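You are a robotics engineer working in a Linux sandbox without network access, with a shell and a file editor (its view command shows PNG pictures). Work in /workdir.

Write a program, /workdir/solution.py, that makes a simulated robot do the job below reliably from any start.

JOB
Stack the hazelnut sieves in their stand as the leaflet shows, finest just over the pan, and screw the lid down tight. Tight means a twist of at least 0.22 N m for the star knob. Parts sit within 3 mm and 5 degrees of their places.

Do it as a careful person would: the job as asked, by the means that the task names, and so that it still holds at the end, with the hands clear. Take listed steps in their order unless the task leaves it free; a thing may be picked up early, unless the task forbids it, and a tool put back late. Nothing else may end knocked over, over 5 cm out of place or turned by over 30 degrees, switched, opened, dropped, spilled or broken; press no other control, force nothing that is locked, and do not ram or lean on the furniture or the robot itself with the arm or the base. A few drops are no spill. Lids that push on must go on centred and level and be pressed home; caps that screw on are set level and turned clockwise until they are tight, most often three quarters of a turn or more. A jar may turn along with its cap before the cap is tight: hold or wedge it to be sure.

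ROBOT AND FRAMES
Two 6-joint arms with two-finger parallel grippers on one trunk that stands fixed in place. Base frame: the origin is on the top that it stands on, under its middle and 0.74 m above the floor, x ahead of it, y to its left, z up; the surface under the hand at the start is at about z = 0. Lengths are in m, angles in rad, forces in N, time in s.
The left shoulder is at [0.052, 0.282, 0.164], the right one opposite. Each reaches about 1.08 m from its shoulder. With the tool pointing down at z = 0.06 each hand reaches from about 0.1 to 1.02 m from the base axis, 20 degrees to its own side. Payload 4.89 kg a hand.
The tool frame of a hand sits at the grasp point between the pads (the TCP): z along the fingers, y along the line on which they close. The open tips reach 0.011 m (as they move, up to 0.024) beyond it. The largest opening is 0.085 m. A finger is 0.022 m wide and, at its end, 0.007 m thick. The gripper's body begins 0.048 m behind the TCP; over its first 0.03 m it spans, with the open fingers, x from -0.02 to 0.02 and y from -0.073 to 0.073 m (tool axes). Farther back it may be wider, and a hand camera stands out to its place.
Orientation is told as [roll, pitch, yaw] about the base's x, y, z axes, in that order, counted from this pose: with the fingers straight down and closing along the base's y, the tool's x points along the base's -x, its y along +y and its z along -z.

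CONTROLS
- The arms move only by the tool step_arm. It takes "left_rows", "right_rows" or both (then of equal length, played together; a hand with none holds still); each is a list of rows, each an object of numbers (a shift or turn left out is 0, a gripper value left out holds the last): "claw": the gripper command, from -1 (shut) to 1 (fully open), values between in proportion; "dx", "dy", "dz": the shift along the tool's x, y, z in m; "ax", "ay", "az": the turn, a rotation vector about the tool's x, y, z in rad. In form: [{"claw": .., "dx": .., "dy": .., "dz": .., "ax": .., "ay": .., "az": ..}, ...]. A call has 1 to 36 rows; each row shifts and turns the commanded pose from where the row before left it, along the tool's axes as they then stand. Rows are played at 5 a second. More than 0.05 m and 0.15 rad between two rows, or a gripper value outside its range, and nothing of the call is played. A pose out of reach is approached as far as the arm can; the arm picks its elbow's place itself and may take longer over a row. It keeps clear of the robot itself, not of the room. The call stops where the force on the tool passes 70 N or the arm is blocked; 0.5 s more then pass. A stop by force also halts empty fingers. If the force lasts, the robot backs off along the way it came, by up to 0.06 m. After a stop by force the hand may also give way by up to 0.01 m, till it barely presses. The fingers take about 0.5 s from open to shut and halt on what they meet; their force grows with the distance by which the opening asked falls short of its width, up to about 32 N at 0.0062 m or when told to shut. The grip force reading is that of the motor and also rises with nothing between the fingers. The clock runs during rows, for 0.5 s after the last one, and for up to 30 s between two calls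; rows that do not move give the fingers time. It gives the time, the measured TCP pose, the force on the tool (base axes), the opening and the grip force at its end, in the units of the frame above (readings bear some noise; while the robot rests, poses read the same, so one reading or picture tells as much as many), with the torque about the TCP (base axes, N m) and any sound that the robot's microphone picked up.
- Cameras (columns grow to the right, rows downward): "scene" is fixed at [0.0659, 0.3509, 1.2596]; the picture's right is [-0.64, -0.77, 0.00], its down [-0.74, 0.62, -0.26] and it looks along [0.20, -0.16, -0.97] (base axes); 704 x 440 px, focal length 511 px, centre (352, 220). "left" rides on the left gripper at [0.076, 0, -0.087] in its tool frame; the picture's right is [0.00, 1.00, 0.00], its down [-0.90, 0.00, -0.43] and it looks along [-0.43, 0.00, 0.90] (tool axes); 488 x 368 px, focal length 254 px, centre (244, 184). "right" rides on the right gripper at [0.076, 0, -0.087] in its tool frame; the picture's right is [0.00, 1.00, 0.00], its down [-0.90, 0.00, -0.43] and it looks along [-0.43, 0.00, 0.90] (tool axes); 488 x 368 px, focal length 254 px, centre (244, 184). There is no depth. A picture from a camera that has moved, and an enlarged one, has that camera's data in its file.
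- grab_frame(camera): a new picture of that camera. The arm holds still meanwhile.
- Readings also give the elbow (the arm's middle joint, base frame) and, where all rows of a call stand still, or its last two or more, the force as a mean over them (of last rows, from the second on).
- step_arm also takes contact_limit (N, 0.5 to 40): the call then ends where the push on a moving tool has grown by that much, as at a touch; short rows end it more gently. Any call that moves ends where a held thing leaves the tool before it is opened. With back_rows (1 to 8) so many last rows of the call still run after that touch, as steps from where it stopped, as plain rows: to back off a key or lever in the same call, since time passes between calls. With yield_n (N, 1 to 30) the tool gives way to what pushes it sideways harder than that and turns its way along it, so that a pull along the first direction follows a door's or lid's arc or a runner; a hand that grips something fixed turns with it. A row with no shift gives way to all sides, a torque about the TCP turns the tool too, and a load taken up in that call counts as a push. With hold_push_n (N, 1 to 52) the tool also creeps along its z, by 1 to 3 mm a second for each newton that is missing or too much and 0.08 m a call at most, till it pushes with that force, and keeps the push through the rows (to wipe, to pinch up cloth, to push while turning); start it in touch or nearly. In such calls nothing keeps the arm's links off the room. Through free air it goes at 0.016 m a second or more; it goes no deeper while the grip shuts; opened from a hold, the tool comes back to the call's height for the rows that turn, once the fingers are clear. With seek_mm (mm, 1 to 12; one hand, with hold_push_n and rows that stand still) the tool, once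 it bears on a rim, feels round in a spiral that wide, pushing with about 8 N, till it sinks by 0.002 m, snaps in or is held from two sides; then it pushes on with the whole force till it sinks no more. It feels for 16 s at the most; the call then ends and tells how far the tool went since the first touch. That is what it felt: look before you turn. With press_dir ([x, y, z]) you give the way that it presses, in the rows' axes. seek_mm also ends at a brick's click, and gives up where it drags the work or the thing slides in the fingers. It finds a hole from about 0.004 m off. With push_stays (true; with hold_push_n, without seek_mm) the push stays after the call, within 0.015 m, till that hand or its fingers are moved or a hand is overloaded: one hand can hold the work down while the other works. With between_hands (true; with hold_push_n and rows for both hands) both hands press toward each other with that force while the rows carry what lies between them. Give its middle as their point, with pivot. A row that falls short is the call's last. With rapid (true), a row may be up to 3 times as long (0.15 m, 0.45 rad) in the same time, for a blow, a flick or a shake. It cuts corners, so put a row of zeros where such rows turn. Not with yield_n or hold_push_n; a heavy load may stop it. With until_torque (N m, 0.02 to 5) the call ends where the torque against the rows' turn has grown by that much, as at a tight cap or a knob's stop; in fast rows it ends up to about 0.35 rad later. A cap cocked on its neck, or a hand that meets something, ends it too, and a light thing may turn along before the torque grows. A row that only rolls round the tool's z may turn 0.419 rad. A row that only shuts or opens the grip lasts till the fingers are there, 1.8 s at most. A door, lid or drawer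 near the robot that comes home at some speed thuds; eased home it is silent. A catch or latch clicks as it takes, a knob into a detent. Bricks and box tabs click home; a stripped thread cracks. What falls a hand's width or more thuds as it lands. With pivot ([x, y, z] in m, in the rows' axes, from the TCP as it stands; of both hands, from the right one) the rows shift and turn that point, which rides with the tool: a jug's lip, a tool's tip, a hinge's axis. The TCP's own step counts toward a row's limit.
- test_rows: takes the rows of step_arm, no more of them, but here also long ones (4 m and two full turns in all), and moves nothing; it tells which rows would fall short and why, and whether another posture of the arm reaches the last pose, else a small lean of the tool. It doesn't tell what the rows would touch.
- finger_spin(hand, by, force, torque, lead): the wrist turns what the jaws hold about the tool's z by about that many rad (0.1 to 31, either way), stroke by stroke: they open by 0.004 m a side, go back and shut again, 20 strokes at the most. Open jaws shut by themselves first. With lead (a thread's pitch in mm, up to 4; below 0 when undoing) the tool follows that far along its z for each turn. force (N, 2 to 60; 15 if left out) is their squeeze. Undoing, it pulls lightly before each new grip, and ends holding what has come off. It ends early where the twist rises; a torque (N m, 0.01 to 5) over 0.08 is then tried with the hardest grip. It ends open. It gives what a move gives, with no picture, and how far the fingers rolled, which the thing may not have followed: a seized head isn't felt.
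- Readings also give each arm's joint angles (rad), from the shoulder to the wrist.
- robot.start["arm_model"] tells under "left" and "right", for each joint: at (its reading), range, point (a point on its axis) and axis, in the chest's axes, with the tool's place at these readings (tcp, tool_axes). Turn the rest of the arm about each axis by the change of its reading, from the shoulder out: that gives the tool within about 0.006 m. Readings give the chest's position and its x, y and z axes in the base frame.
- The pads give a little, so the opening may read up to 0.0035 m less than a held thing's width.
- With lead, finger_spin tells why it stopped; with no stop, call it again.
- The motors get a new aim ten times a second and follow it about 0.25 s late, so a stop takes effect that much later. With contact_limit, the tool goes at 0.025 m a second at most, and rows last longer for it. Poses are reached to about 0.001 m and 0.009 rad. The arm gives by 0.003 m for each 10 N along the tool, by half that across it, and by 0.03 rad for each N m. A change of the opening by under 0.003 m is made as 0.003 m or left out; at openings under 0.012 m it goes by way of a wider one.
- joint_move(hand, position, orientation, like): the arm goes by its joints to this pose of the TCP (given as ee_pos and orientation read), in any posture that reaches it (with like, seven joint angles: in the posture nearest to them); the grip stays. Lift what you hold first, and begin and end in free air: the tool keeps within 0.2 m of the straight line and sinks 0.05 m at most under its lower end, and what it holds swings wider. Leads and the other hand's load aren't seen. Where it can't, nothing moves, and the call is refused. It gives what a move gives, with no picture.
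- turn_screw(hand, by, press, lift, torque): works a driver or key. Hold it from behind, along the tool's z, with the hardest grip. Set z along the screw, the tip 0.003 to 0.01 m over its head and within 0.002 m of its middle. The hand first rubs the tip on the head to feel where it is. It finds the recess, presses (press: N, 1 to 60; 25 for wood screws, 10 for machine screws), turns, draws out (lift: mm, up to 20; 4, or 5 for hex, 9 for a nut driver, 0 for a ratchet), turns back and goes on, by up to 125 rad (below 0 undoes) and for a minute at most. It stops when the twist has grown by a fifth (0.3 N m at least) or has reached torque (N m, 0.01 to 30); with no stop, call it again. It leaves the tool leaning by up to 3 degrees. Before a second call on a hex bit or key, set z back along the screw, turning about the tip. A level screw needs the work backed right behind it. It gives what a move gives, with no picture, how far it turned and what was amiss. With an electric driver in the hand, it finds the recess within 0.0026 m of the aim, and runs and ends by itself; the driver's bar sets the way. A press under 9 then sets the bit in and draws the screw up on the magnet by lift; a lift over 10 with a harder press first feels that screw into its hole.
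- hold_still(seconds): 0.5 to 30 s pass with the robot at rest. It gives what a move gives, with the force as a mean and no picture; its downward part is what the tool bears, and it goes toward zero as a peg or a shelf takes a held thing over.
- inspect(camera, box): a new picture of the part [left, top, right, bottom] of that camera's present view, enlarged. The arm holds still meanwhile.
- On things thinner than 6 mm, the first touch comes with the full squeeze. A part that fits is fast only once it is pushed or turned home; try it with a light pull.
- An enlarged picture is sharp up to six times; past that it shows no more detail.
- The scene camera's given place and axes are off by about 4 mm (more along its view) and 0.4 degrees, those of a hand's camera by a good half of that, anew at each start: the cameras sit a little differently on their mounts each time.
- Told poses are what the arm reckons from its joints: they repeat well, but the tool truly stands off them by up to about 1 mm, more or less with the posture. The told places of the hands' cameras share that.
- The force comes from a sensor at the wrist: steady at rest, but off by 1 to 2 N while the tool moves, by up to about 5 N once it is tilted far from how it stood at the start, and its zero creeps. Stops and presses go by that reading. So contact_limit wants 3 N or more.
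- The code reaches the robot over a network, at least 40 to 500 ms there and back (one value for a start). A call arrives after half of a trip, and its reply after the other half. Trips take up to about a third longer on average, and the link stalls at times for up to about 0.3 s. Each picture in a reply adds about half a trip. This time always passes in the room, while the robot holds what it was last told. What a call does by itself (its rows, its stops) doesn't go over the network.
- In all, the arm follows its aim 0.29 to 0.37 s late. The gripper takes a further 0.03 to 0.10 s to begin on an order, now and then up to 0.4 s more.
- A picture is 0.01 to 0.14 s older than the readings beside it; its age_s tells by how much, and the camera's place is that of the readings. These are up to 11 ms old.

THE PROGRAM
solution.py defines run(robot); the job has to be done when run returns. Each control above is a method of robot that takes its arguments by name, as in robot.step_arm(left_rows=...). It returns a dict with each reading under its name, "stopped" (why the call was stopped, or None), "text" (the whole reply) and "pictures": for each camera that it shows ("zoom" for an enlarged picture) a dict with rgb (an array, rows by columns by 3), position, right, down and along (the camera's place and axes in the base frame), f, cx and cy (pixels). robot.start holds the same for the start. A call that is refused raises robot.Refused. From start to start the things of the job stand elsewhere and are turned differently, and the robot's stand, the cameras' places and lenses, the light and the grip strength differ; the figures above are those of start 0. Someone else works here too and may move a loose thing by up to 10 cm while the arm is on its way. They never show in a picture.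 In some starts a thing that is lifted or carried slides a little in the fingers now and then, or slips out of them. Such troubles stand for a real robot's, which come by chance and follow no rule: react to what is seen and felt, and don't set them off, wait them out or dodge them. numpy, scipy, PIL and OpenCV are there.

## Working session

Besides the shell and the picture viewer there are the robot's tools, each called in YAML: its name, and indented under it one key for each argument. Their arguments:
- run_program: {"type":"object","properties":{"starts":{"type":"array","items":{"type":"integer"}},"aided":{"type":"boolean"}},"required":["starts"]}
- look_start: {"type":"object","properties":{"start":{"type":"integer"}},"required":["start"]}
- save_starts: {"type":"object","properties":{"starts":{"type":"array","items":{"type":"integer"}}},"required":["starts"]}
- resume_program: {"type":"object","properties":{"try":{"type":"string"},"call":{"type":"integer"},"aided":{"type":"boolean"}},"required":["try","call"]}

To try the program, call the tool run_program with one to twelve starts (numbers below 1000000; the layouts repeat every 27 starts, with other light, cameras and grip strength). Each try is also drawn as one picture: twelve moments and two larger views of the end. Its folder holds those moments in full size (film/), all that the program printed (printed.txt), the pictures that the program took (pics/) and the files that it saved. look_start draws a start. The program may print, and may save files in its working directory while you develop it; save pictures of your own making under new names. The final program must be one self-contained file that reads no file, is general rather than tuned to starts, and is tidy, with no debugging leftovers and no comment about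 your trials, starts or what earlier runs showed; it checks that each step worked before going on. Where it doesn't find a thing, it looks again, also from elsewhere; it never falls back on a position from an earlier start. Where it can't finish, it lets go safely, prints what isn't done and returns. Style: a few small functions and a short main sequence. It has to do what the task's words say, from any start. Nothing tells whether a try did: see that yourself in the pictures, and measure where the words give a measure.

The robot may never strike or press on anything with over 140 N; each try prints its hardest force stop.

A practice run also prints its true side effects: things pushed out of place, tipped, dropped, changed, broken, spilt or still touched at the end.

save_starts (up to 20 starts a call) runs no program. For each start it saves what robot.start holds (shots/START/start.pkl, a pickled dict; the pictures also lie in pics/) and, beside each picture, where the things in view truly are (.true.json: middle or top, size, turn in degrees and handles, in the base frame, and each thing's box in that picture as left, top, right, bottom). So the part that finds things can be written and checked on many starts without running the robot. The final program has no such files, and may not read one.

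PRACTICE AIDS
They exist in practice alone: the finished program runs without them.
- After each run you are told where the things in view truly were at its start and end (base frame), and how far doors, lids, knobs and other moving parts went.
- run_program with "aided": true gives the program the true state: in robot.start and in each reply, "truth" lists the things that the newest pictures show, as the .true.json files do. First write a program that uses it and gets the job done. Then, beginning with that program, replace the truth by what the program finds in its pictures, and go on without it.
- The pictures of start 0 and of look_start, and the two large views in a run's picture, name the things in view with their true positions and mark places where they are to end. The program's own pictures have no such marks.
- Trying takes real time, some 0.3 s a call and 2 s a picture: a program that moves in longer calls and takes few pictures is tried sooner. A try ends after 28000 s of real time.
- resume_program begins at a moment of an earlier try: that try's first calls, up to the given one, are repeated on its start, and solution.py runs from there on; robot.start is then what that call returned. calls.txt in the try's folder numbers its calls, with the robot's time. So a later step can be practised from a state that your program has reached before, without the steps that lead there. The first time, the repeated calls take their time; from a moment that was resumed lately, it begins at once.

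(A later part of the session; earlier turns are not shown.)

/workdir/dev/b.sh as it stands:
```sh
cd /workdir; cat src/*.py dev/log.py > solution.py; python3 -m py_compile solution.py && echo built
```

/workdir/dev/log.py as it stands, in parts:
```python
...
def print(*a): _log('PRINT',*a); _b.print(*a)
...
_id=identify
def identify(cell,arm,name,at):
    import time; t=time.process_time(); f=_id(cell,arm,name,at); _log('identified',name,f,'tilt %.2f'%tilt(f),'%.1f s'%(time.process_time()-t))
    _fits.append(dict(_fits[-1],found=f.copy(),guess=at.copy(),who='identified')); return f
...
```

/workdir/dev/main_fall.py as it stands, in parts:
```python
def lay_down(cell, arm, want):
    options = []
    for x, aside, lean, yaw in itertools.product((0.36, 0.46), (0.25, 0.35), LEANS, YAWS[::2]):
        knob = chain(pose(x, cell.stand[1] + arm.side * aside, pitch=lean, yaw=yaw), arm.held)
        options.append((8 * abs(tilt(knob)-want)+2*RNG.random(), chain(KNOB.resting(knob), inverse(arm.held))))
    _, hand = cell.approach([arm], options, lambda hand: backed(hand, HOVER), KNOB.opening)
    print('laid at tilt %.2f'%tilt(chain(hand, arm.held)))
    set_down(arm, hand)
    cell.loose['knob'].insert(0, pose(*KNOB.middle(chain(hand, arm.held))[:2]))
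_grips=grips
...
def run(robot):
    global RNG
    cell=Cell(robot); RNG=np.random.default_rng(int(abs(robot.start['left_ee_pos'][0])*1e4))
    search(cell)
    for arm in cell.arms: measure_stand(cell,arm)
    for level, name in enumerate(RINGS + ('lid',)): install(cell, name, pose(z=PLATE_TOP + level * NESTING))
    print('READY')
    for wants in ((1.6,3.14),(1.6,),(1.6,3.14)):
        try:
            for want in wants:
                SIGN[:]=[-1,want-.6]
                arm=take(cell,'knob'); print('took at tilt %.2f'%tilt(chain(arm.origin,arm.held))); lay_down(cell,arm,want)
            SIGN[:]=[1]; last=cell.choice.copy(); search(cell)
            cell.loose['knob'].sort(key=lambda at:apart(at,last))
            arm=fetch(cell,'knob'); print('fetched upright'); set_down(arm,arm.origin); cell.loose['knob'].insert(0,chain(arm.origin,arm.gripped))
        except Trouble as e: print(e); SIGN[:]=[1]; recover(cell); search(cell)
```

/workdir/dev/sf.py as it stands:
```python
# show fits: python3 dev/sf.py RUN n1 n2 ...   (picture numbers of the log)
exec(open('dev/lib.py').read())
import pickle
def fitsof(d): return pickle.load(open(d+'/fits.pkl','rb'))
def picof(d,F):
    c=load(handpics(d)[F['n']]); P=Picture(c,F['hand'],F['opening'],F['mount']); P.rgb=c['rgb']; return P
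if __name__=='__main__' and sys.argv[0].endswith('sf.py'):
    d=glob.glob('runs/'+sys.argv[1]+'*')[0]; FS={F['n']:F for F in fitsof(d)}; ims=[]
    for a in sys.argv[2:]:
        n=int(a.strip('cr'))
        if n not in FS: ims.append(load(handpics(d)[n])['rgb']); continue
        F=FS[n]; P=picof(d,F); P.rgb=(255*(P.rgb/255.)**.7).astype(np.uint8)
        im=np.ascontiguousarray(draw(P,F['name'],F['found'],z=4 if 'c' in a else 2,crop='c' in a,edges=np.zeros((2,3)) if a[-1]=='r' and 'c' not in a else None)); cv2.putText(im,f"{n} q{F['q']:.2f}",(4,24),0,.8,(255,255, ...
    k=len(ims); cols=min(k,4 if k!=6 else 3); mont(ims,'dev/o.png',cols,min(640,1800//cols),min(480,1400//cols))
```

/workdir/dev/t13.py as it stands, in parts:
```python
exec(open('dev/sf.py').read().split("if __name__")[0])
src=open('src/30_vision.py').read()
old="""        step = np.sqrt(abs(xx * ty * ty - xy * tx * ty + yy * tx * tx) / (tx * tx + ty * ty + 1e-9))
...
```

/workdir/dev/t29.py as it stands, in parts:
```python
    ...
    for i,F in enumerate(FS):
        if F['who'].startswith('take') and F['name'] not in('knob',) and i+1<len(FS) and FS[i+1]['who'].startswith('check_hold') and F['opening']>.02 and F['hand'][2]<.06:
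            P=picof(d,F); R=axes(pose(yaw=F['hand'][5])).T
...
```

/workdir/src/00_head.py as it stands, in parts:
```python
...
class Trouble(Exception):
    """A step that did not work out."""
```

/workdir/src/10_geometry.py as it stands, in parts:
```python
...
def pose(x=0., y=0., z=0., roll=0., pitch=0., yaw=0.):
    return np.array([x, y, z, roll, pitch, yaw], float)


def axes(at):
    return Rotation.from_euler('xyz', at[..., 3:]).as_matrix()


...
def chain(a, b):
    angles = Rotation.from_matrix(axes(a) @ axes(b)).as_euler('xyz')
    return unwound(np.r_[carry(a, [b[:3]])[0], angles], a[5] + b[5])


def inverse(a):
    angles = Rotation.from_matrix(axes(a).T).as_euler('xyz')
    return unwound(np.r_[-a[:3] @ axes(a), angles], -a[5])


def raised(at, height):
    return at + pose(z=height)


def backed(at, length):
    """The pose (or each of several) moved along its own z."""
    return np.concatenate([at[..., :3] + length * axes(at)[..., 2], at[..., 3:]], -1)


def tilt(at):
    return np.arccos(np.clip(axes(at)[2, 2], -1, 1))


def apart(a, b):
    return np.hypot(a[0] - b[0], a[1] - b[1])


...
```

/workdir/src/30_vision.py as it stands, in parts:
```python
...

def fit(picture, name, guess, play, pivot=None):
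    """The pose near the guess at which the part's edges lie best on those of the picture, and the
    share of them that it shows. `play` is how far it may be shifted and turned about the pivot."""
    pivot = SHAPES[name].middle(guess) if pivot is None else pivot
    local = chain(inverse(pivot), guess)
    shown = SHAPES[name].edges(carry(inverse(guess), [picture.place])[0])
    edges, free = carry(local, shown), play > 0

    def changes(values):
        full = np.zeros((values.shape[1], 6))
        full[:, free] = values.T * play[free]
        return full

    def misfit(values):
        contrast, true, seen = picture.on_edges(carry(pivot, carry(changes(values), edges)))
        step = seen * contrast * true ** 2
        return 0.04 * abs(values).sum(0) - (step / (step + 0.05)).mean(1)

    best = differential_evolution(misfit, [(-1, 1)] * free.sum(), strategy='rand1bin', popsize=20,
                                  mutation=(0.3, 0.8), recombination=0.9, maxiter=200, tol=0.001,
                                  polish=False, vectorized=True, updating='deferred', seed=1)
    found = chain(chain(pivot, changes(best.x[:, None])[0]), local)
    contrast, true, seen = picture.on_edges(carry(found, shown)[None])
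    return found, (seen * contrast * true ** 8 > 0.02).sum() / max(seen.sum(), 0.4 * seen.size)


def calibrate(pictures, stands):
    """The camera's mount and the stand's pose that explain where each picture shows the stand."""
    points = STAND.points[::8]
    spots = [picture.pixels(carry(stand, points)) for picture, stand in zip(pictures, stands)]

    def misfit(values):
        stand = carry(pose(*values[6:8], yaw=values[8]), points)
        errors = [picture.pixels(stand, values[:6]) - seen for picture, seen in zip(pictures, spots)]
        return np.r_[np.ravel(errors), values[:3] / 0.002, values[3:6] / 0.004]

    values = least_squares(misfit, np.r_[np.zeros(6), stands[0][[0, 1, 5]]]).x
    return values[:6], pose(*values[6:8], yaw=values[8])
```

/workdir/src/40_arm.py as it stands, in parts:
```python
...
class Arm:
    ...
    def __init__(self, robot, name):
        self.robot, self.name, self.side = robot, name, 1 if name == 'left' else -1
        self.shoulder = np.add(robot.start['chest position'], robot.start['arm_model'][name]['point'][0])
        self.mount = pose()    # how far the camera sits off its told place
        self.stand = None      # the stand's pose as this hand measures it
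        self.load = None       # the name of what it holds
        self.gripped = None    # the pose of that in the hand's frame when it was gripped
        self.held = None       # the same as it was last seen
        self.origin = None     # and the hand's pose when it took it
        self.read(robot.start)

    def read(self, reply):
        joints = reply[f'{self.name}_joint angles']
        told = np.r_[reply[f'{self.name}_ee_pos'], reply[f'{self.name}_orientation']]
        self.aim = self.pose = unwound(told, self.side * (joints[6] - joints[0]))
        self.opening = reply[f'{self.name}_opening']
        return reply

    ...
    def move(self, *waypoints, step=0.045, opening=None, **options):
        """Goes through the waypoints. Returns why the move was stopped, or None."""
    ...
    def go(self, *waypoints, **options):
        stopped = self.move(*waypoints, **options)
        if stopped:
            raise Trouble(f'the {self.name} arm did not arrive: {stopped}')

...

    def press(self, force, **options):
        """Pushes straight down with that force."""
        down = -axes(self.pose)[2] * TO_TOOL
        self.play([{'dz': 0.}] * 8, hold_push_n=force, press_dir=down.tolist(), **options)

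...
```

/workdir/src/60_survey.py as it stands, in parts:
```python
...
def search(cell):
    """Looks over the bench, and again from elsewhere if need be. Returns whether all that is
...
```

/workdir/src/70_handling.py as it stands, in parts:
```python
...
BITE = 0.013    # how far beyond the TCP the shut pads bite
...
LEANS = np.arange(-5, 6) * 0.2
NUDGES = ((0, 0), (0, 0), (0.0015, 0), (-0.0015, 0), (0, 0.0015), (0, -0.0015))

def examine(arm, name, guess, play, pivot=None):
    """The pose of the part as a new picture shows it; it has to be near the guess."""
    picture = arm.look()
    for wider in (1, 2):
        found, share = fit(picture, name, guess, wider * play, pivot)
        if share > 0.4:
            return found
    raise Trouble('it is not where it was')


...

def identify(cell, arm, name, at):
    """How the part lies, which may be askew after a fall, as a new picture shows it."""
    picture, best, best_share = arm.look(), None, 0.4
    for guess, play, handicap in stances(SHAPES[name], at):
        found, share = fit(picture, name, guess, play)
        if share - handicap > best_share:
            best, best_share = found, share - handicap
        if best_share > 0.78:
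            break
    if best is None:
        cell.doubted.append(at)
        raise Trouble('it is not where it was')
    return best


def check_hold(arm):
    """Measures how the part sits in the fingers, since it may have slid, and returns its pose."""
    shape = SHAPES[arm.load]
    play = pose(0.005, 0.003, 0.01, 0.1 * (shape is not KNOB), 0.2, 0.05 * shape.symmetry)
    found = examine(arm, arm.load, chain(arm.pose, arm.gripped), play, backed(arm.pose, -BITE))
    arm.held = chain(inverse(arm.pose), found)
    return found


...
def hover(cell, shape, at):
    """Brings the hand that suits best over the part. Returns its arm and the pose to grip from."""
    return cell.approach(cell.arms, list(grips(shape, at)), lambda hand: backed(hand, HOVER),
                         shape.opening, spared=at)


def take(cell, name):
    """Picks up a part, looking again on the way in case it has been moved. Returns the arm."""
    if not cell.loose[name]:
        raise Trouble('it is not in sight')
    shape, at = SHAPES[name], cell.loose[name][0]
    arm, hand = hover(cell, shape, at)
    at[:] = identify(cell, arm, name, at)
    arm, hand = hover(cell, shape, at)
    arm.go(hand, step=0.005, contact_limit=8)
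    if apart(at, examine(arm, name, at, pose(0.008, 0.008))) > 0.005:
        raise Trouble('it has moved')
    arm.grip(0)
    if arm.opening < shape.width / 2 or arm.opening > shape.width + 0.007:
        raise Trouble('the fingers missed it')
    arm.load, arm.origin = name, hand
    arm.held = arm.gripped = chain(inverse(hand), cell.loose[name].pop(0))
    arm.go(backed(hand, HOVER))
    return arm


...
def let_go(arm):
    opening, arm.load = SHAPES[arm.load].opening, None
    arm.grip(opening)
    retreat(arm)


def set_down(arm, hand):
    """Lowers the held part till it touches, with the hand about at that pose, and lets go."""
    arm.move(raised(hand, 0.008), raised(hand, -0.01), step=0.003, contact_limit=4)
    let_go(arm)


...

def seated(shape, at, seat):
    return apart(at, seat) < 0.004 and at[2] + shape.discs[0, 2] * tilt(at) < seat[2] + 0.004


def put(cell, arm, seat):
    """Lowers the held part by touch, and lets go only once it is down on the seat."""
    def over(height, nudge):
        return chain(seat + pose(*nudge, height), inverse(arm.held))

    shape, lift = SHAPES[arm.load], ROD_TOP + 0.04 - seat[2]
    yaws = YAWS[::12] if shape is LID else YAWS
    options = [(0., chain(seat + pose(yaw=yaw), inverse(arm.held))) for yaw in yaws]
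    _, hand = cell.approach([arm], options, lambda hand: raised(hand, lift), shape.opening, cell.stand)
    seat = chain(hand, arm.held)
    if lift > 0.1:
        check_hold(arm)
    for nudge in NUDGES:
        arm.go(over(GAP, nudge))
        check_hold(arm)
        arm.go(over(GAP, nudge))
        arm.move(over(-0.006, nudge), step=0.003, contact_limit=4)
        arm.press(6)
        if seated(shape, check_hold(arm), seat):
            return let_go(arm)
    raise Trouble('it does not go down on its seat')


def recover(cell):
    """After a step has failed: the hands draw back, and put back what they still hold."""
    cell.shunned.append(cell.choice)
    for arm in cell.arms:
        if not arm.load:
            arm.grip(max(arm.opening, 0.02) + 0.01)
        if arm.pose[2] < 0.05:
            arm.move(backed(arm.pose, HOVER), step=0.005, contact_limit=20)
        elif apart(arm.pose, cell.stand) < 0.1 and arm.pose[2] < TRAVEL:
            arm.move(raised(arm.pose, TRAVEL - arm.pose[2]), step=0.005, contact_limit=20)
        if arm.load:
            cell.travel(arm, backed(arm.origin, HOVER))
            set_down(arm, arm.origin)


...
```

```bash
cd /workdir; cat $(ls -d runs/* | tail -1)/log.txt | cut -c1-200
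```

```text
kick 6 dz -0.0006 277.9 [0.2787, -0.0094, 0.1924] [0.009, 0.0, -1.046] F [-0.3, -0.5, -1.2] None T [0.01, -0.04, -0.03] 0.0028 stopped in row 10 (left hand): the force on the tool changed by as much a
       pan [0.33, 0.02, 0.05] y4 t0 | red [0.33, 0.02, 0.082] y104 t0 | yellow [0.33, 0.02, 0.114] y-37 t0 | green [0.329, 0.02, 0.146] y41 t0 | blue [0.329, 0.021, 0.18] y176 t0
kick 7 dz -0.0015 282.1 [0.2784, -0.0095, 0.1909] [0.009, 0.0, -1.046] F [-0.1, 0.1, 0.9] None T [-0.03, -0.01, 0.0] 0.0028 stopped in row 12 (left hand): the force on the tool changed by as much as w
       pan [0.33, 0.02, 0.05] y4 t0 | red [0.33, 0.02, 0.082] y104 t0 | yellow [0.33, 0.02, 0.114] y-37 t0 | green [0.329, 0.02, 0.146] y42 t0 | blue [0.329, 0.021, 0.178] y176 t0
end 69 517.2 [0.2783, -0.0096, 0.1907] [0.009, 0.0, -1.046] F [-0.1, 0.2, 1.3] None T [-0.03, 0.03, -0.01] 0.0028 stopped in row 10 (left hand): the force on the tool changed by as much as was a []
       pan [0.33, 0.02, 0.05] y4 t0 | red [0.33, 0.02, 0.082] y104 t0 | yellow [0.329, 0.02, 0.114] y-37 t0 | green [0.329, 0.02, 0.146] y42 t0 | blue [0.329, 0.02, 0.178] y176 t0
```

```bash
cd /workdir; cat > dev/t30.py <<'E'
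# residual height of the stand in the calibration views, and of rings at hover and grip distance
exec(open('dev/sf.py').read().split("if __name__")[0])
np.set_printoptions(precision=1)
for d in [g for a in sys.argv[1:] for g in sorted(glob.glob('runs/'+a+'*'))]:
    FS=fitsof(d); V=[F for F in FS if F['name']=='stand' and 'measure' in F['who']]
    for k,arm in enumerate('lr'):
        W=V[4*k:4*k+4]; Ps=[picof(d,F) for F in W]; m,s=calibrate(Ps,[F['found'] for F in W]); out=[]
        for P in Ps:
            P.mount=m; f,q=fit(P,'stand',s,pose(.02,.02,.03,yaw=.05)); out.append((f-s)[:3]*1000)
        print(d[5:],arm,'f',Ps[0].focus,'mz %.1f'%(m[2]*1000),'raw z',[round(F['found'][2]*1000,1) for F in W],'after',*out,flush=True)
E
timeout 500 python3 dev/t30.py 027_start87 029_start90 029_start56 029_start67 027_start83
```

```text
027_start87 l f 254.1 mz 2.6 raw z [np.float64(-2.4), np.float64(-2.2), np.float64(-2.3), np.float64(-0.3)] after [ 0.6  0.  -1. ] [-0.2 -0.1  0. ] [-0.1  0.  -0.1] [-0.3  0.  -0.3]
027_start87 r f 254.1 mz 1.6 raw z [np.float64(-1.9), np.float64(-1.9), np.float64(-1.2), np.float64(-0.7)] after [ 0.3 -0.  -1.2] [ 0.  0. -0.] [-0.   0.  -0.1] [-0.  -0.1  0. ]
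029_start90 l f 254.1 mz -0.5 raw z [np.float64(-0.5), np.float64(0.2), np.float64(-0.0), np.float64(0.0)] after [ 0.4 -0.  -1.3] [-0. -0.  0.] [0.  0.1 0.1] [ 0.   0.1 -0.2]
029_start90 r f 254.1 mz 7.1 raw z [np.float64(-3.2), np.float64(-6.3), np.float64(-6.4), np.float64(-4.1)] after [ 1.4 -0.2 -1.6] [ 0.2  0.1 -0.3] [ 0.1 -0.2 -0.6] [-0.1 -0.1 -0.3]
029_start56 l f 254.1 mz -0.3 raw z [np.float64(-0.7), np.float64(-0.3), np.float64(-0.5), np.float64(-0.1)] after [ 0.4 -0.  -0.8] [-0.1 -0.1 -0. ] [0.  0.1 0. ] [ 0.2 -0.  -0.5]
029_start56 r f 254.1 mz -0.5 raw z [np.float64(0.0), np.float64(1.3), np.float64(0.0), np.float64(-0.0)] after [ 0.4  0.  -0.7] [-0.1  0.3  0.1] [ 0.1  0.  -0.2] [ 0.1  0.  -0.1]
029_start67 l f 254.1 mz 2.8 raw z [np.float64(-2.0), np.float64(-2.0), np.float64(-2.2), np.float64(-0.8)] after [ 0.5 -0.2 -0.7] [-0.1 -0.  -0.1] [-0.1  0.  -0.1] [ 0.3 -0.  -0. ]
029_start67 r f 254.1 mz -0.2 raw z [np.float64(0.0), np.float64(0.3), np.float64(-0.3), np.float64(-0.0)] after [ 0.5  0.1 -0.5] [-0.3 -0.2  0.6] [-0.   0.  -0.2] [ 0.2  0.  -0.2]
027_start83 l f 254.1 mz -0.3 raw z [np.float64(-0.0), np.float64(1.1), np.float64(1.3), np.float64(-0.0)] after [ 0.7 -0.2 -0.4] [-0.3 -0.   0.4] [-0.3  0.2  0.6] [ 0.3 -0.  -0.1]
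027_start83 r f 254.1 mz 1.8 raw z [np.float64(-2.9), np.float64(-2.4), np.float64(-2.6), np.float64(-1.4)] after [ 0.6 -0.2 -1.4] [-0.1  0.  -0.2] [-0.1  0.1 -0. ] [ 0.4  0.1 -0.3]
```

```bash
cd /workdir; cat > dev/t31.py <<'E'
exec(open('dev/sf.py').read().split("if __name__")[0])
np.set_printoptions(precision=1)
src=open('src/30_vision.py').read(); src=src[src.index('def fit('):src.index('def calibrate')]
FIT={'L1':fit}; exec(src.replace('0.04 * abs(values).sum(0)','0.04 * (values ** 2).sum(0)')); FIT['L2']=fit
for d in [g for a in sys.argv[1:] for g in sorted(glob.glob('runs/'+a+'*'))]:
    FS=fitsof(d); V=[F for F in FS if F['name']=='stand' and 'measure' in F['who']]
    for k,arm in enumerate('lr'):
        W=V[4*k:4*k+4]; Ps=[picof(d,F) for F in W]
        H=[F for F in FS if F['who'].startswith('check_hold') and F['name'] in RINGS and abs(F['mount'][2]-calibrate(Ps,[G['found'] for G in W])[0][2])<1e-4][:4]; HP=[picof(d,F) for F in H]
        for key,ft in FIT.items():
            m,s=pose(),W[0]['guess']; out=[]
            for it in range(3):
                for P in Ps: P.mount=m
                m,s=calibrate(Ps,[ft(P,'stand',s,pose(.012,.012,.012,yaw=.05))[0] for P in Ps]); out.append(np.r_[m[2],s[:2]]*1000)
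            hs=[]
            for F,P in zip(H,HP):
                P.mount=m; g,q=ft(P,F['name'],F['guess'],F['play'],F['pivot']); hs.append(axes(pose(yaw=F['hand'][5])).T@(g-F['guess'])[:3]*1000)
            print(d[5:],arm,key,*out,'held',*hs,flush=True)
E
timeout 560 python3 dev/t31.py 027_start87 029_start90 029_start56 029_start67
```

```text
027_start87 l L1 [  2.6 378.4  20.7] [  2.7 378.4  20.7] [  2.7 378.4  20.7] held [ 0.2  0.  -0.3] [ 0.2 -1.2 -0.5] [ 0.  -1.4 -0.3] [ 0.3 -1.3 -0.2]
027_start87 l L2 [  2.7 378.4  20.7] [  2.8 378.4  20.6] [  2.8 378.3  20.6] held [ 0.4  0.3 -0.8] [ 0.3 -1.  -0.7] [-0.  -1.4 -0.3] [ 0.3 -1.2 -0.2]
027_start87 r L1 [  1.6 377.8  19.7] [  1.6 377.8  19.7] [  1.6 377.8  19.7] held [-0.6 -0.3 -1.3] [-0.1 -0.9 -0.8] [-0.1 -0.9 -1.1] [ 0.1 -0.9 -1.6]
027_start87 r L2 [  1.6 377.8  19.7] [  1.7 377.9  19.7] [  1.8 377.9  19.7] held [-0.9 -0.7 -0.6] [-0.1 -0.8 -0.7] [-0.1 -0.9 -1. ] [ 0.2 -0.9 -1.4]
029_start90 l L1 [ -0.5 378.8  21.1] [ -0.5 378.8  21.1] [ -0.5 378.8  21.1] held [-0.5  0.1  0.2] [-0.8  0.  -0.2] [-0.7  0.1  0.2] [-0.5  0.   0.2]
029_start90 l L2 [ -0.4 378.8  21.1] [ -0.5 378.8  21.1] [ -0.5 378.8  21.1] held [-0.7  0.   0.3] [-1.  -0.  -0.3] [-1.  -0.4  0.4] [-0.7 -0.2  0.4]
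029_start90 r L1 [  7.2 378.4  19.4] [  7.5 378.5  19.4] [  7.6 378.6  19.3] held [-0.4  0.1 -1.8] [-0.   0.1 -2.2] [ 0.   0.1 -2.3] [-0.2  0.3 -2.5]
029_start90 r L2 [  7.3 378.5  19.5] [  7.8 378.6  19.3] [  8.1 378.7  19.3] held [-1.1  0.  -1.6] [-0.7  0.2 -1.8] [-0.7  0.3 -1.7] [-0.6  0.4 -2.2]
029_start56 l L1 [ -0.3 328.3 -30.6] [ -0.3 328.3 -30.6] [ -0.2 328.4 -30.6] held [-0.   0.4 -0.4] [ 0.   0.6 -0.8] [ 0.1  0.6 -1.1] [-0.   0.4 -1.6]
029_start56 l L2 [ -0.2 328.3 -30.6] [ -0.2 328.5 -30.6] [ -0.2 328.4 -30.6] held [ 0.   0.2 -0.6] [ 0.1  0.4 -1. ] [ 0.   0.3 -1.5] [-0.1  0.2 -1.6]
029_start56 r L1 [ -0.5 329.3 -30.7] [ -0.3 329.4 -30.6] [ -0.2 329.4 -30.5] held [-0.3 -0.8 -0. ] [-1.  -0.4 -0.6] [-1.3  0.  -0.4] [-0.7  0.  -1. ]
029_start56 r L2 [ -0.4 329.3 -30.6] [ -0.3 329.4 -30.6] [ -0.2 329.4 -30.6] held [-0.3 -0.9 -0. ] [-1.1 -0.5 -0.8] [-1.2 -0.2 -0.5] [-1. -0. -1.]
029_start67 l L1 [  2.8 329.6  19.2] [  3.  329.6  19.1] [  3.  329.6  19.1] held [-0.5 -1.1 -0.5] [ 0.4 -0.1 -0.3] [ 0.3 -0.2 -0.6] [ 0.4 -0.1 -0.3]
029_start67 l L2 [  2.9 329.6  19.2] [  2.9 329.6  19.1] [  3.  329.6  19.1] held [-0.5 -1.2 -0.5] [ 0.2 -0.6  0.2] [ 0.3 -0.2 -0.8] [ 0.4  0.  -0.5]
029_start67 r L1 [ -0.3 330.3  20.2] [ -0.1 330.3  20.2] [ -0.  330.3  20.3] held [ 0.6  0.1 -0.3] [ 0.2  0.1 -0.1] [ 0.1 -0.3 -0.8] [-0.  -0.5 -0.5]
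029_start67 r L2 [ -0.3 330.2  20.2] [ -0.3 330.4  20.3] [  0.1 330.4  20.3] held [ 0.7 -0.2 -0.4] [ 0.3 -0.6 -0.9] [ 0.2 -0.6 -0.7] [ 0.  -0.8 -0.5]
```

```bash
cd /workdir; cat > dev/t32.py <<'E'
import re,glob,sys,numpy as np
num=lambda s:np.array([float(x) for x in re.findall(r'-?\d+\.?\d*(?:e-?\d+)?',s)])
Z=dict(pan=.03,red=.062,yellow=.094,green=.126,blue=.158,lid=.19,knob=.2135); out={}
for d in [g for a in sys.argv[1:] for g in sorted(glob.glob('runs/'+a+'*'))]:
    L=open(d+'/log.txt').read().split('\n')
    for i,l in enumerate(L):
        m=re.search(r'(check_hold<put|in_place<\w+) (\w+) q (\S+) \[(.*?)\]',l)
        if not m: continue
        if m[1][0]=='c' and not ('hold_push' in L[i-1] or 'contact_limit' in L[i-1]): continue
        v=num(m[4]); n=m[2]; z=Z[n] if 'knobs' not in m[1] else .206; h=v[2]-z+(.017 if n=='knob' else .06)*np.hypot(v[3],v[4])
        kind=('ring' if n not in('lid','knob') else n)+' '+(m[1] if m[1][0]=='i' else 'released' if 'in_place' in L[i+1] else 'kept')
        out.setdefault(kind,[]).append(round(h*1000,1))
for k,v in sorted(out.items()): print(k,len(v),[float(x) for x in sorted(v)])
E
python3 dev/t32.py 027 028 029_start56 029_start85
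```

```text
knob in_place<install 19 [-8.0, -7.9, -7.8, -7.6, -7.5, -6.2, -2.2, -0.4, 0.0, 0.0, 0.0, 0.0, 0.0, 0.0, 0.0, 0.1, 0.2, 1.2, 3.5]
knob kept 8 [6.5, 7.3, 7.6, 8.0, 8.3, 8.7, 9.0, 9.7]
knob released 11 [-1.3, -1.1, -0.7, -0.7, -0.6, -0.6, -0.1, 0.6, 0.7, 1.0, 1.4]
lid in_place<bring 6 [-0.4, -0.3, -0.1, 0.0, 0.3, 0.6]
lid in_place<install 7 [-3.2, -0.3, -0.0, 0.1, 0.2, 0.4, 0.6]
lid kept 1 [6.8]
lid released 12 [-0.5, -0.5, -0.5, -0.2, -0.2, -0.1, -0.1, -0.1, 0.1, 0.1, 0.2, 0.3]
ring in_place<bring 30 [-1.4, -1.3, -1.2, -1.0, -0.9, -0.9, -0.8, -0.8, -0.8, -0.8, -0.7, -0.6, -0.6, -0.6, -0.6, -0.5, -0.5, -0.5, -0.4, -0.4, -0.4, -0.4, -0.4, -0.4, -0.4, -0.3, -0.2, -0.2, -0.1, 0.4]
ring in_place<install 42 [-1.7, -1.6, -1.5, -1.2, -1.2, -1.1, -1.1, -0.8, -0.8, -0.7, -0.7, -0.6, -0.6, -0.5, -0.5, -0.5, -0.4, -0.4, -0.4, -0.3, -0.2, -0.2, -0.2, -0.2, -0.1, -0.1, 0.0, 0.0, -0.0, 0.0, 0.1, 0.1, 0.1, 0.8, 0.8, 1.0, 1.3, 3.5, 3.6, 3.7, 3.7, 5.3]
ring kept 1 [8.3]
ring released 60 [-1.7, -1.6, -1.5, -1.4, -1.4, -1.2, -1.2, -1.1, -1.1, -0.9, -0.8, -0.8, -0.8, -0.8, -0.8, -0.8, -0.7, -0.7, -0.6, -0.6, -0.6, -0.6, -0.6, -0.6, -0.6, -0.6, -0.5, -0.5, -0.4, -0.4, -0.4, -0.4, -0.4, -0.4, -0.4, -0.3, -0.3, -0.3, -0.3, -0.3, -0.2, -0.2, -0.2, -0.1, -0.1, -0.1, -0.0, 0.0, 0.1, 0.1, 0.1, 0.2, 0.2, 0.3, 0.7, 0.7, 0.7, 0.8, 1.2, 2.0]
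```

```bash
cd /workdir; python3 - <<'E'
import sys; sys.path.insert(0,'dev'); from ed import *
p='src/70_handling.py'
sub(p,("NUDGES = ((0, 0), (0, 0), (0.0015, 0), (-0.0015, 0), (0, 0.0015), (0, -0.0015))",
"NUDGES = 0.001 * np.array([(0, 0), (0, 0), (1.7, 0), (-1.7, 0), (1, 1.5), (-1, -1.5), (-1, 1.5), (1, -1.5)])"),
("def identify(cell, arm, name, at):","def identify(arm, name, at):"),
("        cell.doubted.append(at)\n        raise Trouble('it is not where it was')\n    return best","        raise Trouble('it is not where it was')\n    return best"),
("""    found = examine(arm, arm.load, chain(arm.pose, arm.gripped), play, backed(arm.pose, -BITE))
""","""    guess = raised(chain(arm.pose, arm.gripped), arm.bias)
    found = raised(examine(arm, arm.load, guess, play, backed(arm.pose, -BITE)), -arm.bias)
"""),
("""    arm, hand = hover(cell, shape, at)
    at[:] = identify(cell, arm, name, at)
""","""    cell.doubted.append(at)
    arm, hand = hover(cell, shape, at)
    at[:] = identify(arm, name, at)
    cell.doubted.pop()
"""),
("""    arm.load, arm.origin = name, hand
    arm.held = arm.gripped = chain(inverse(hand), cell.loose[name].pop(0))
""","""    arm.load, arm.origin, arm.bias = name, hand, 0.
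    arm.held = arm.gripped = chain(inverse(arm.pose), cell.loose[name].pop(0))
    arm.bias = check_hold(arm)[2] - at[2]
"""),
("""def set_down(arm, hand):
    \"\"\"Lowers the held part till it touches, with the hand about at that pose, and lets go.\"\"\"
    arm.move(raised(hand, 0.008), raised(hand, -0.01), step=0.003, contact_limit=4)
    let_go(arm)
""","""def lower(arm, hand):
    \"\"\"Lowers the held part gently, with the hand to about that pose. Returns whether it has touched.\"\"\"
    return bool(arm.move(raised(hand, 0.012), step=0.003, contact_limit=4)
                or arm.move(raised(hand, -0.01), step=0.001, contact_limit=3))
"""),
("""    set_down(arm, hand)
    cell.loose['knob']""","""    lower(arm, hand)
    let_go(arm)
    cell.loose['knob']"""),
("""def seated(shape, at, seat):
    return apart(at, seat) < 0.004 and at[2] + shape.discs[0, 2] * tilt(at) < seat[2] + 0.004
""","""def seated(shape, at, seat, slack=0.004):
    return apart(at, seat) < 0.004 and at[2] + shape.discs[0, 2] * tilt(at) < seat[2] + slack
"""),
("""        arm.move(over(-0.006, nudge), step=0.003, contact_limit=4)
        arm.press(6)
        if seated(shape, check_hold(arm), seat):
""","""        touched = lower(arm, over(0, nudge))
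        if shape is KNOB:    # the rods bear a push; the loose stack does not
            arm.press(6)
        if seated(shape, check_hold(arm), seat, slack=0.003) and touched:
"""),
("""            set_down(arm, arm.origin)
""","""            lower(arm, arm.origin)
            let_go(arm)
"""))
sub('src/40_arm.py',("        self.origin = None     # and the hand's pose when it took it\n","        self.bias = 0.         # how much too high the camera saw it while it still stood on the bench\n        self.origin = None     # the hand's pose when it took it\n"),
("def press(self, force, **options):","def press(self, force):"),("press_dir=down.tolist(), **options)","press_dir=down.tolist())"))
sub('dev/log.py',("def identify(cell,arm,name,at):","def identify(arm,name,at):"),("f=_id(cell,arm,name,at)","f=_id(arm,name,at)"))
sub('dev/main_fall.py',("    set_down(arm, hand)\n","    lower(arm, hand); let_go(arm)\n"),("set_down(arm,arm.origin);","lower(arm,arm.origin); let_go(arm);"))
E
sh dev/b.sh; for s in 56 85; do sed -n '/READY/,$p' runs/029_start$s/log.txt | grep -v "unreach\|identify<\|approach" | cut -c1-190; echo; done
```

```text
built
 345.7 PRINT READY
 357.0 identified knob [ 0.2034 -0.1422  0.      0.      0.      0.3573] tilt 0.00 0.2 s
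 364.5     right {'contact_limit': 8} -> [ 0.199  -0.1384  0.0284  0.      0.402   2.452 ] op 0.0552 F [ 0.   1.1 -0.1]   
 364.5   fit#64 take<run knob q 0.80 [ 0.2032 -0.1422  0.      0.      0.      0.3573] d [-0.1 -0.   0.   0.   0.   0. ] op 0.0552
 367.6 PRINT took at tilt 0.00
 378.3 PRINT laid at tilt 1.00
 384.5     right {'contact_limit': 4} -> [ 0.3601 -0.3808  0.0294 -0.002  -0.601  -1.567 ] op 0.0316 F [ 0.   1.5 -1.5] stopped in row 27 (right hand): the force on the tool change  
 392.1 identified knob [ 0.3664 -0.4048  0.      0.      0.      0.5664] tilt 0.00 0.2 s
 399.1     right {'contact_limit': 8} -> [ 0.375  -0.3993  0.0248  0.      1.003   0.565 ] op 0.0557 F [ 0.7  1.2 -1.5]   
 399.1   fit#66 take<run knob q 0.87 [ 0.3661 -0.4049  0.      0.      0.      0.5664] d [-0.3 -0.1  0.   0.   0.   0. ] op 0.0557
 402.3 PRINT took at tilt 0.00
 406.5 PRINT laid at tilt 1.60
 412.6     right {'contact_limit': 4} -> [ 0.46   -0.3807  0.0278  0.002  -0.599   1.047 ] op 0.0328 F [-0.1  1.5  2. ] stopped in row 27 (right hand): the force on the tool change  
 431.4 parts True {'knob': [[0.256, -0.522, 0.0], [0.464, -0.37, 0.0]]}
 437.1 identified knob [ 0.4744 -0.361   0.0164  1.5467 -0.4909  5.7673] tilt 1.55 14.6 s
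 463.5     right {'contact_limit': 8} -> [ 0.4625 -0.3815  0.0282  0.005   0.801  -2.091 ] op 0.0552 F [-0.1  2.4  4. ]   
 463.5   fit#72 take<fetch knob q 0.64 [ 0.4741 -0.362   0.0164  1.5467 -0.4909  5.7673] d [-0.3 -1.1  0.   0.   0.   0. ] op 0.0552
 477.2     right {'contact_limit': 4} -> [ 0.4601 -0.3803  0.0279  0.     -0.6    -1.047 ] op 0.0311 F [ 0.4  2.8 -0.8] stopped in row 27 (right hand): the force on the tool change  
 483.2 identified knob [ 0.4645 -0.3885  0.      0.      0.     -0.1344] tilt 0.00 0.2 s
 489.4     right {'contact_limit': 8} -> [ 0.4645 -0.3892  0.0277  0.004   0.002  -0.131 ] op 0.0552 F [0.3 0.9 0.4]   
 489.4   fit#74 take<fetch knob q 0.87 [ 0.4643 -0.3881  0.      0.      0.     -0.1344] d [-0.2  0.4  0.   0.   0.   0. ] op 0.0552
 492.9   fit#75 check_hold<fetch knob q 0.92 [ 0.4644 -0.3885  0.0701  0.003  -0.0081 -0.1199] d [-0.  -0.2 -0.  -0.  -8.1 20.1] op 0.0325
 492.9 PRINT fetched upright
 499.3     right {'contact_limit': 4} -> [ 0.4649 -0.3885  0.0276  0.003   0.     -0.14  ] op 0.0325 F [ 0.2  0.6 -0.3] stopped in row 26 (right hand): the force on the tool change  
 505.6 identified knob [ 0.4647 -0.3873  0.      0.      0.     -0.089 ] tilt 0.00 0.2 s
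 511.6     right {'contact_limit': 8} -> [ 0.4711 -0.3788  0.0255 -0.009   1.      0.955 ] op 0.0549 F [ 1.7  2.4 -2.6]   
 511.6   fit#77 take<run knob q 0.88 [ 0.4648 -0.3878  0.      0.      0.     -0.089 ] d [ 0.1 -0.5  0.   0.   0.   0. ] op 0.0549
 515.2 PRINT took at tilt 0.00
 519.4 PRINT laid at tilt 1.60
 525.4     right {'contact_limit': 4} -> [ 0.4601 -0.3806  0.0285  0.004  -0.599   1.04  ] op 0.0339 F [0.  1.6 2.9] stopped in row 26 (right hand): the force on the tool change  
 544.1 parts True {'knob': [[0.26, -0.518, 0.0], [0.468, -0.37, 0.0]]}
 549.8 identified knob [ 0.4648 -0.3848  0.0143  1.4964 -0.0258  2.7092] tilt 1.50 14.1 s
 571.9     right {'contact_limit': 8} -> [ 0.4763 -0.3614  0.0258 -0.002   0.996   1.135 ] op 0.0552 F [ 1.3  2.1 -2.8]   
 571.9   fit#83 take<fetch knob q 0.30 [ 0.4688 -0.3828  0.0143  1.4964 -0.0258  2.7092] d [4. 2. 0. 0. 0. 0.] op 0.0552
 571.9   fit#83 take<fetch knob q 0.30 [ 0.4688 -0.3828  0.0143  1.4964 -0.0258  2.7092] d [4. 2. 0. 0. 0. 0.] op 0.0552
 571.9 PRINT it is not where it was
 578.5     right {'contact_limit': 20} -> [ 0.5012 -0.307   0.0633 -0.002   0.996   1.137 ] op 0.0652 F [ 0.5  1.7 -3.4]   
 596.0 parts True {'knob': [[0.256, -0.522, 0.0], [0.468, -0.37, 0.0]]}
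 602.3 identified knob [ 0.2599 -0.5183  0.      0.      0.      0.5663] tilt 0.00 0.2 s
 608.9     right {'contact_limit': 8} -> [ 0.2683 -0.5132  0.0259 -0.004   0.997   0.562 ] op 0.0552 F [ 1.1  2.2 -1.8]   
 608.9   fit#89 take<run knob q 0.85 [ 0.2605 -0.5189  0.      0.      0.      0.5663] d [ 0.6 -0.6  0.   0.   0.   0. ] op 0.0552
 612.4 PRINT took at tilt 0.00
 617.1 PRINT laid at tilt 1.60
 623.3     right {'contact_limit': 4} -> [ 0.4598 -0.281   0.0277 -0.004  -0.595  -0.524 ] op 0.0339 F [0.1 2.9 1. ] stopped in row 27 (right hand): the force on the tool change  
 630.7 identified knob [ 0.4855 -0.2899  0.0148  1.5549 -0.0246  4.1936] tilt 1.55 14.1 s
 655.0     right {'contact_limit': 8} -> [ 0.4807 -0.2871  0.0272  0.002   0.797  -0.511 ] op 0.0557 F [0.6 0.7 1.3]   
 655.0   fit#91 take<run knob q 0.74 [ 0.4869 -0.2899  0.0148  1.5549 -0.0246  4.1936] d [1.4 0.  0.  0.  0.  0. ] op 0.0557
 658.6 PRINT took at tilt 1.55
 665.5 PRINT laid at tilt 2.95
 671.2     right {'contact_limit': 4} -> [ 0.3599 -0.3803  0.0257  0.     -0.602  -2.096 ] op 0.0311 F [ 1.1  2.5 -1.3] stopped in row 25 (right hand): the force on the tool change  
 691.8 parts True {'knob': [[0.356, -0.386, 0.0], [0.468, -0.37, 0.0]]}
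 697.4 identified knob [ 0.357  -0.3867  0.02    3.1416  0.      0.4309] tilt 3.14 0.3 s
 707.0     right {'contact_limit': 8} -> [ 0.3654 -0.3827  0.0266 -0.004   0.803   0.426 ] op 0.0552 F [ 0.7  1.  -1.7]   
 707.0   fit#97 take<fetch knob q 0.79 [ 0.357  -0.3862  0.02    3.1416  0.      0.4309] d [0.  0.5 0.  0.  0.  0. ] op 0.0552
 720.4     right {'contact_limit': 4} -> [ 0.4599 -0.2808  0.0303 -0.004  -0.602  -0.517 ] op 0.0339 F [0.  2.2 0.4] stopped in row 27 (right hand): the force on the tool change  
 725.7 identified knob [ 0.4652 -0.2791  0.0153  1.5966 -0.043   1.0869] tilt 1.60 13.5 s
 746.3     right {'contact_limit': 8} -> [ 0.4864 -0.2902  0.0263 -0.003   0.796  -0.484 ] op 0.0549 F [0.3 0.7 1. ]   
 746.3   fit#99 take<fetch knob q 0.69 [ 0.4657 -0.2786  0.0153  1.5966 -0.043   1.0869] d [ 0.5  0.5  0.   0.  -0.   0. ] op 0.0549
 759.5     right {'contact_limit': 4} -> [ 0.4603 -0.2809  0.0281 -0.002  -0.6    -0.525 ] op 0.0316 F [0.9 1.8 0.7] stopped in row 27 (right hand): the force on the tool change  
 764.8 identified knob [ 0.4636 -0.2844  0.      0.      0.      0.0719] tilt 0.00 0.2 s
 770.9     right {'contact_limit': 8} -> [ 0.4641 -0.2848  0.0275  0.003   0.002   0.07  ] op 0.0552 F [-0.5  0.5  0.4]   
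 770.9   fit#101 take<fetch knob q 0.85 [ 0.4637 -0.2843  0.      0.      0.      0.0719] d [0.1 0.1 0.  0.  0.  0. ] op 0.0552
 774.4   fit#102 check_hold<fetch knob q 0.95 [ 0.4632 -0.285   0.07   -0.005  -0.0085  0.0654] d [ 0.2 -0.7  0.4 -0.  -8.5 -2.6] op 0.0328
 774.4 PRINT fetched upright
 781.0     right {'contact_limit': 4} -> [ 0.4637 -0.2843  0.0277 -0.005   0.      0.07  ] op 0.0328 F [ 0.5  1.2 -0.4] stopped in row 27 (right hand): the force on the tool change  
 783.5 END

 299.2 PRINT READY
 308.3 identified knob [0.2641 0.1863 0.     0.     0.     0.2708] tilt 0.00 0.2 s
 318.9     left {'contact_limit': 8} -> [ 0.2563  0.183   0.0271 -0.007   0.594  -2.613 ] op 0.0556 F [-0.4 -2.3  0.5]   
 318.9   fit#56 take<run knob q 0.91 [0.2641 0.1873 0.     0.     0.     0.2708] d [-0.   1.1  0.   0.   0.   0. ] op 0.0556
 322.4 PRINT took at tilt 0.00
 328.7 PRINT laid at tilt 1.20
 334.5     left {'contact_limit': 4} -> [ 0.4597  0.5203  0.0335  0.002  -0.6    -1.574 ] op 0.0316 F [0.1 0.7 0.2] stopped in row 25 (left hand): the force on the tool changed  
 344.4 identified knob [0.4525 0.4833 0.     0.     0.     0.0004] tilt 0.00 0.2 s
 350.5     left {'contact_limit': 8} -> [ 0.4474  0.4922  0.025  -0.004   1.      2.093 ] op 0.0556 F [-0.4 -0.6  0.9]   
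 350.5   fit#58 take<run knob q 0.94 [0.4524 0.4837 0.     0.     0.     0.0004] d [-0.1  0.3  0.   0.   0.   0. ] op 0.0556
 353.6 PRINT took at tilt 0.00
 358.2 PRINT laid at tilt 1.60
 364.2     left {'contact_limit': 4} -> [ 0.3603  0.5191  0.0289 -0.003  -0.599   2.621 ] op 0.0316 F [ 0.1 -0.4 -0.6] stopped in row 26 (left hand): the force on the tool changed  
 385.2 parts True {'knob': [[0.44, -0.206, 0.0], [0.348, 0.522, 0.0]]}
 392.1 identified knob [0.3368 0.5334 0.0153 1.5966 0.0665 1.0538] tilt 1.60 13.9 s
 414.3     left {'contact_limit': 8} -> [ 0.3578  0.5217  0.0267  0.002   0.798  -0.518 ] op 0.0553 F [-0.1 -0.6 -1.8]   
 414.3   fit#64 take<fetch knob q 0.60 [0.3372 0.5325 0.0153 1.5966 0.0665 1.0538] d [ 0.4 -1.   0.   0.   0.   0. ] op 0.0553
 428.5     left {'contact_limit': 4} -> [ 0.4601  0.5194  0.0257 -0.002  -0.599   1.043 ] op 0.0312 F [ 0.1 -2.8  0.6] stopped in row 27 (left hand): the force on the tool changed  
 433.7 identified knob [ 0.4621  0.5246 -0.      0.      0.     -0.1028] tilt 0.00 0.2 s
 439.9     left {'contact_limit': 8} -> [0.4621 0.5244 0.0273 0.002  0.     0.95  ] op 0.0556 F [-0.4 -0.4 -0.3]   
 439.9   fit#66 take<fetch knob q 0.81 [ 0.4626  0.5246 -0.      0.      0.     -0.1028] d [ 0.5 -0.   0.   0.   0.   0. ] op 0.0556
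 443.0   fit#67 check_hold<fetch knob q 0.88 [ 0.4614  0.5251  0.0704 -0.0003  0.0023 -0.1755] d [ -0.4   0.3   0.9   0.4  -0.4 -78.3] op 0.0316
 443.0 PRINT fetched upright
 449.7     left {'contact_limit': 4} -> [0.4627 0.5251 0.0273 0.002  0.     0.95  ] op 0.0316 F [ 0.1 -0.2  0.5] stopped in row 27 (left hand): the force on the tool changed  
 456.3 identified knob [ 0.4622  0.5257  0.      0.      0.     -0.188 ] tilt 0.00 0.2 s
 465.0     left {'contact_limit': 8} -> [ 0.4587  0.5342  0.027  -0.004   0.799   1.901 ] op 0.0553 F [0.2 0.1 0.2]   
 465.0   fit#69 take<run knob q 0.94 [ 0.462  0.526  0.     0.     0.    -0.188] d [-0.2  0.3  0.   0.   0.   0. ] op 0.0553
 468.0 PRINT took at tilt 0.00
 472.1 PRINT laid at tilt 1.40
 478.1     left {'contact_limit': 4} -> [ 0.46    0.4196  0.0307  0.002  -0.597   2.097 ] op 0.0320 F [ 0.  -1.4 -0.6] stopped in row 26 (left hand): the force on the tool changed  
 500.0 parts True {'knob': [[0.456, 0.43, 0.0], [0.44, -0.206, 0.0]]}
 506.5 identified knob [ 0.4476  0.4373  0.0167  1.586  -0.5303  0.5442] tilt 1.58 14.8 s
 528.8     left {'contact_limit': 8} -> [ 0.4602  0.4161  0.0278  0.001   0.796  -1.017 ] op 0.0553 F [-0.2 -2.1 -1.2]   
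 528.8   fit#75 take<fetch knob q 0.68 [ 0.4481  0.4365  0.0167  1.586  -0.5303  0.5442] d [ 0.5 -0.8  0.   0.   0.   0. ] op 0.0553
 541.8     left {'contact_limit': 4} -> [ 0.4603  0.4193  0.0274 -0.002  -0.599  -1.044 ] op 0.0312 F [0.5 0.1 1.2] stopped in row 27 (left hand): the force on the tool changed  
 547.6 identified knob [0.4631 0.413  0.     0.     0.     0.1175] tilt 0.00 0.2 s
 553.5     left {'contact_limit': 8} -> [ 0.4625  0.4132  0.0282 -0.005  -0.002   0.12  ] op 0.0556 F [ 0.3 -0.1 -0.1]   
 553.5   fit#77 take<fetch knob q 0.88 [0.4631 0.413  0.     0.     0.     0.1175] d [0. 0. 0. 0. 0. 0.] op 0.0556
 556.4   fit#78 check_hold<fetch knob q 0.89 [ 0.463   0.4126  0.0703  0.002  -0.002   0.1096] d [ -0.2   0.1   0.6   0.    0.  -10.4] op 0.0341
 556.4 PRINT fetched upright
 563.0     left {'contact_limit': 4} -> [ 0.4634  0.4132  0.0282  0.002  -0.002   0.12  ] op 0.0341 F [ 0.  -0.4  0.1] stopped in row 27 (left hand): the force on the tool changed  
 570.5 identified knob [0.4633 0.4138 0.     0.     0.     0.1327] tilt 0.00 0.2 s
 576.7     left {'contact_limit': 8} -> [0.4568 0.4224 0.0253 0.     1.     2.225 ] op 0.0549 F [-0.3 -1.   0.7]   
 576.7   fit#80 take<run knob q 0.95 [0.4629 0.4142 0.     0.     0.     0.1327] d [-0.4  0.4  0.   0.   0.   0. ] op 0.0549
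 580.1 PRINT took at tilt 0.00
 585.0 PRINT laid at tilt 1.60
 590.9     left {'contact_limit': 4} -> [ 0.4599  0.5191  0.0295  0.001  -0.597   1.042 ] op 0.0316 F [-0.1 -2.5  0.4] stopped in row 26 (left hand): the force on the tool changed  
 605.1 identified knob [ 0.4711  0.5418  0.0166  1.5695 -0.5843  5.792 ] tilt 1.57 14.7 s
 633.9     left {'contact_limit': 8} -> [0.4675 0.5354 0.0294 0.002  0.601  1.082 ] op 0.0556 F [-0.2  0.8  0. ]   
 633.9   fit#82 take<run knob q 0.72 [ 0.4721  0.5431  0.0166  1.5695 -0.5843  5.792 ] d [0.9 1.3 0.  0.  0.  0. ] op 0.0556
 636.9 PRINT took at tilt 1.57
 640.5 PRINT laid at tilt 2.77
 646.4     left {'contact_limit': 4} -> [ 0.4602  0.5196  0.0254  0.     -0.597   1.054 ] op 0.0316 F [ 0.9 -2.9  0.7] stopped in row 26 (left hand): the force on the tool changed  
 665.4 parts True {'knob': [[0.464, 0.522, 0.0], [0.44, -0.206, 0.0]]}
 671.8 identified knob [0.4635 0.5245 0.02   3.1416 0.     0.0173] tilt 3.14 13.3 s
 694.7     left {'contact_limit': 8} -> [ 0.4598  0.5329  0.0261 -0.002   0.796   2.105 ] op 0.0553 F [ 0.3 -1.2  0.3]   
 694.7   fit#88 take<fetch knob q 0.80 [0.4639 0.5249 0.02   3.1416 0.     0.0173] d [0.3 0.3 0.  0.  0.  0. ] op 0.0553
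 708.2     left {'contact_limit': 4} -> [ 0.4603  0.5196  0.0304  0.005  -0.597   1.042 ] op 0.0316 F [ 0.1 -2.7  0.4] stopped in row 27 (left hand): the force on the tool changed  
 713.3 identified knob [ 0.46    0.5205  0.0164  1.5549 -0.4983  2.6532] tilt 1.56 13.8 s
 733.9     left {'contact_limit': 8} -> [ 0.4703  0.5401  0.0295 -0.003   0.597   1.073 ] op 0.0556 F [-0.2  0.9 -0.6]   
 733.9   fit#90 take<fetch knob q 0.67 [ 0.4598  0.5208  0.0164  1.5549 -0.4983  2.6532] d [-0.2  0.3  0.   0.   0.   0. ] op 0.0556
 747.2     left {'contact_limit': 4} -> [ 0.4604  0.5189  0.0283  0.004  -0.6     1.047 ] op 0.0312 F [-0.8 -3.1  0.8] stopped in row 27 (left hand): the force on the tool changed  
 752.1 identified knob [ 0.4598  0.5212  0.      0.      0.     -0.1204] tilt 0.00 0.2 s
 758.2     left {'contact_limit': 8} -> [ 0.4596  0.5217  0.0277 -0.003   0.002   0.925 ] op 0.0556 F [-0.1 -0.6  0.2]   
 758.2   fit#92 take<fetch knob q 0.79 [ 0.4602  0.5215  0.      0.      0.     -0.1204] d [0.4 0.2 0.  0.  0.  0. ] op 0.0556
 761.6   fit#93 check_hold<fetch knob q 0.93 [ 0.4595  0.5211  0.0694 -0.0193  0.0077 -0.1277] d [  0.1   0.5   0.1 -16.1   9.3  -5.5] op 0.0324
 761.6 PRINT fetched upright
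 768.2     left {'contact_limit': 4} -> [ 0.4604  0.5213  0.0276 -0.004   0.002   0.923 ] op 0.0316 F [ 0.2 -0.4 -0.6] stopped in row 26 (left hand): the force on the tool changed  
 770.6 END
```

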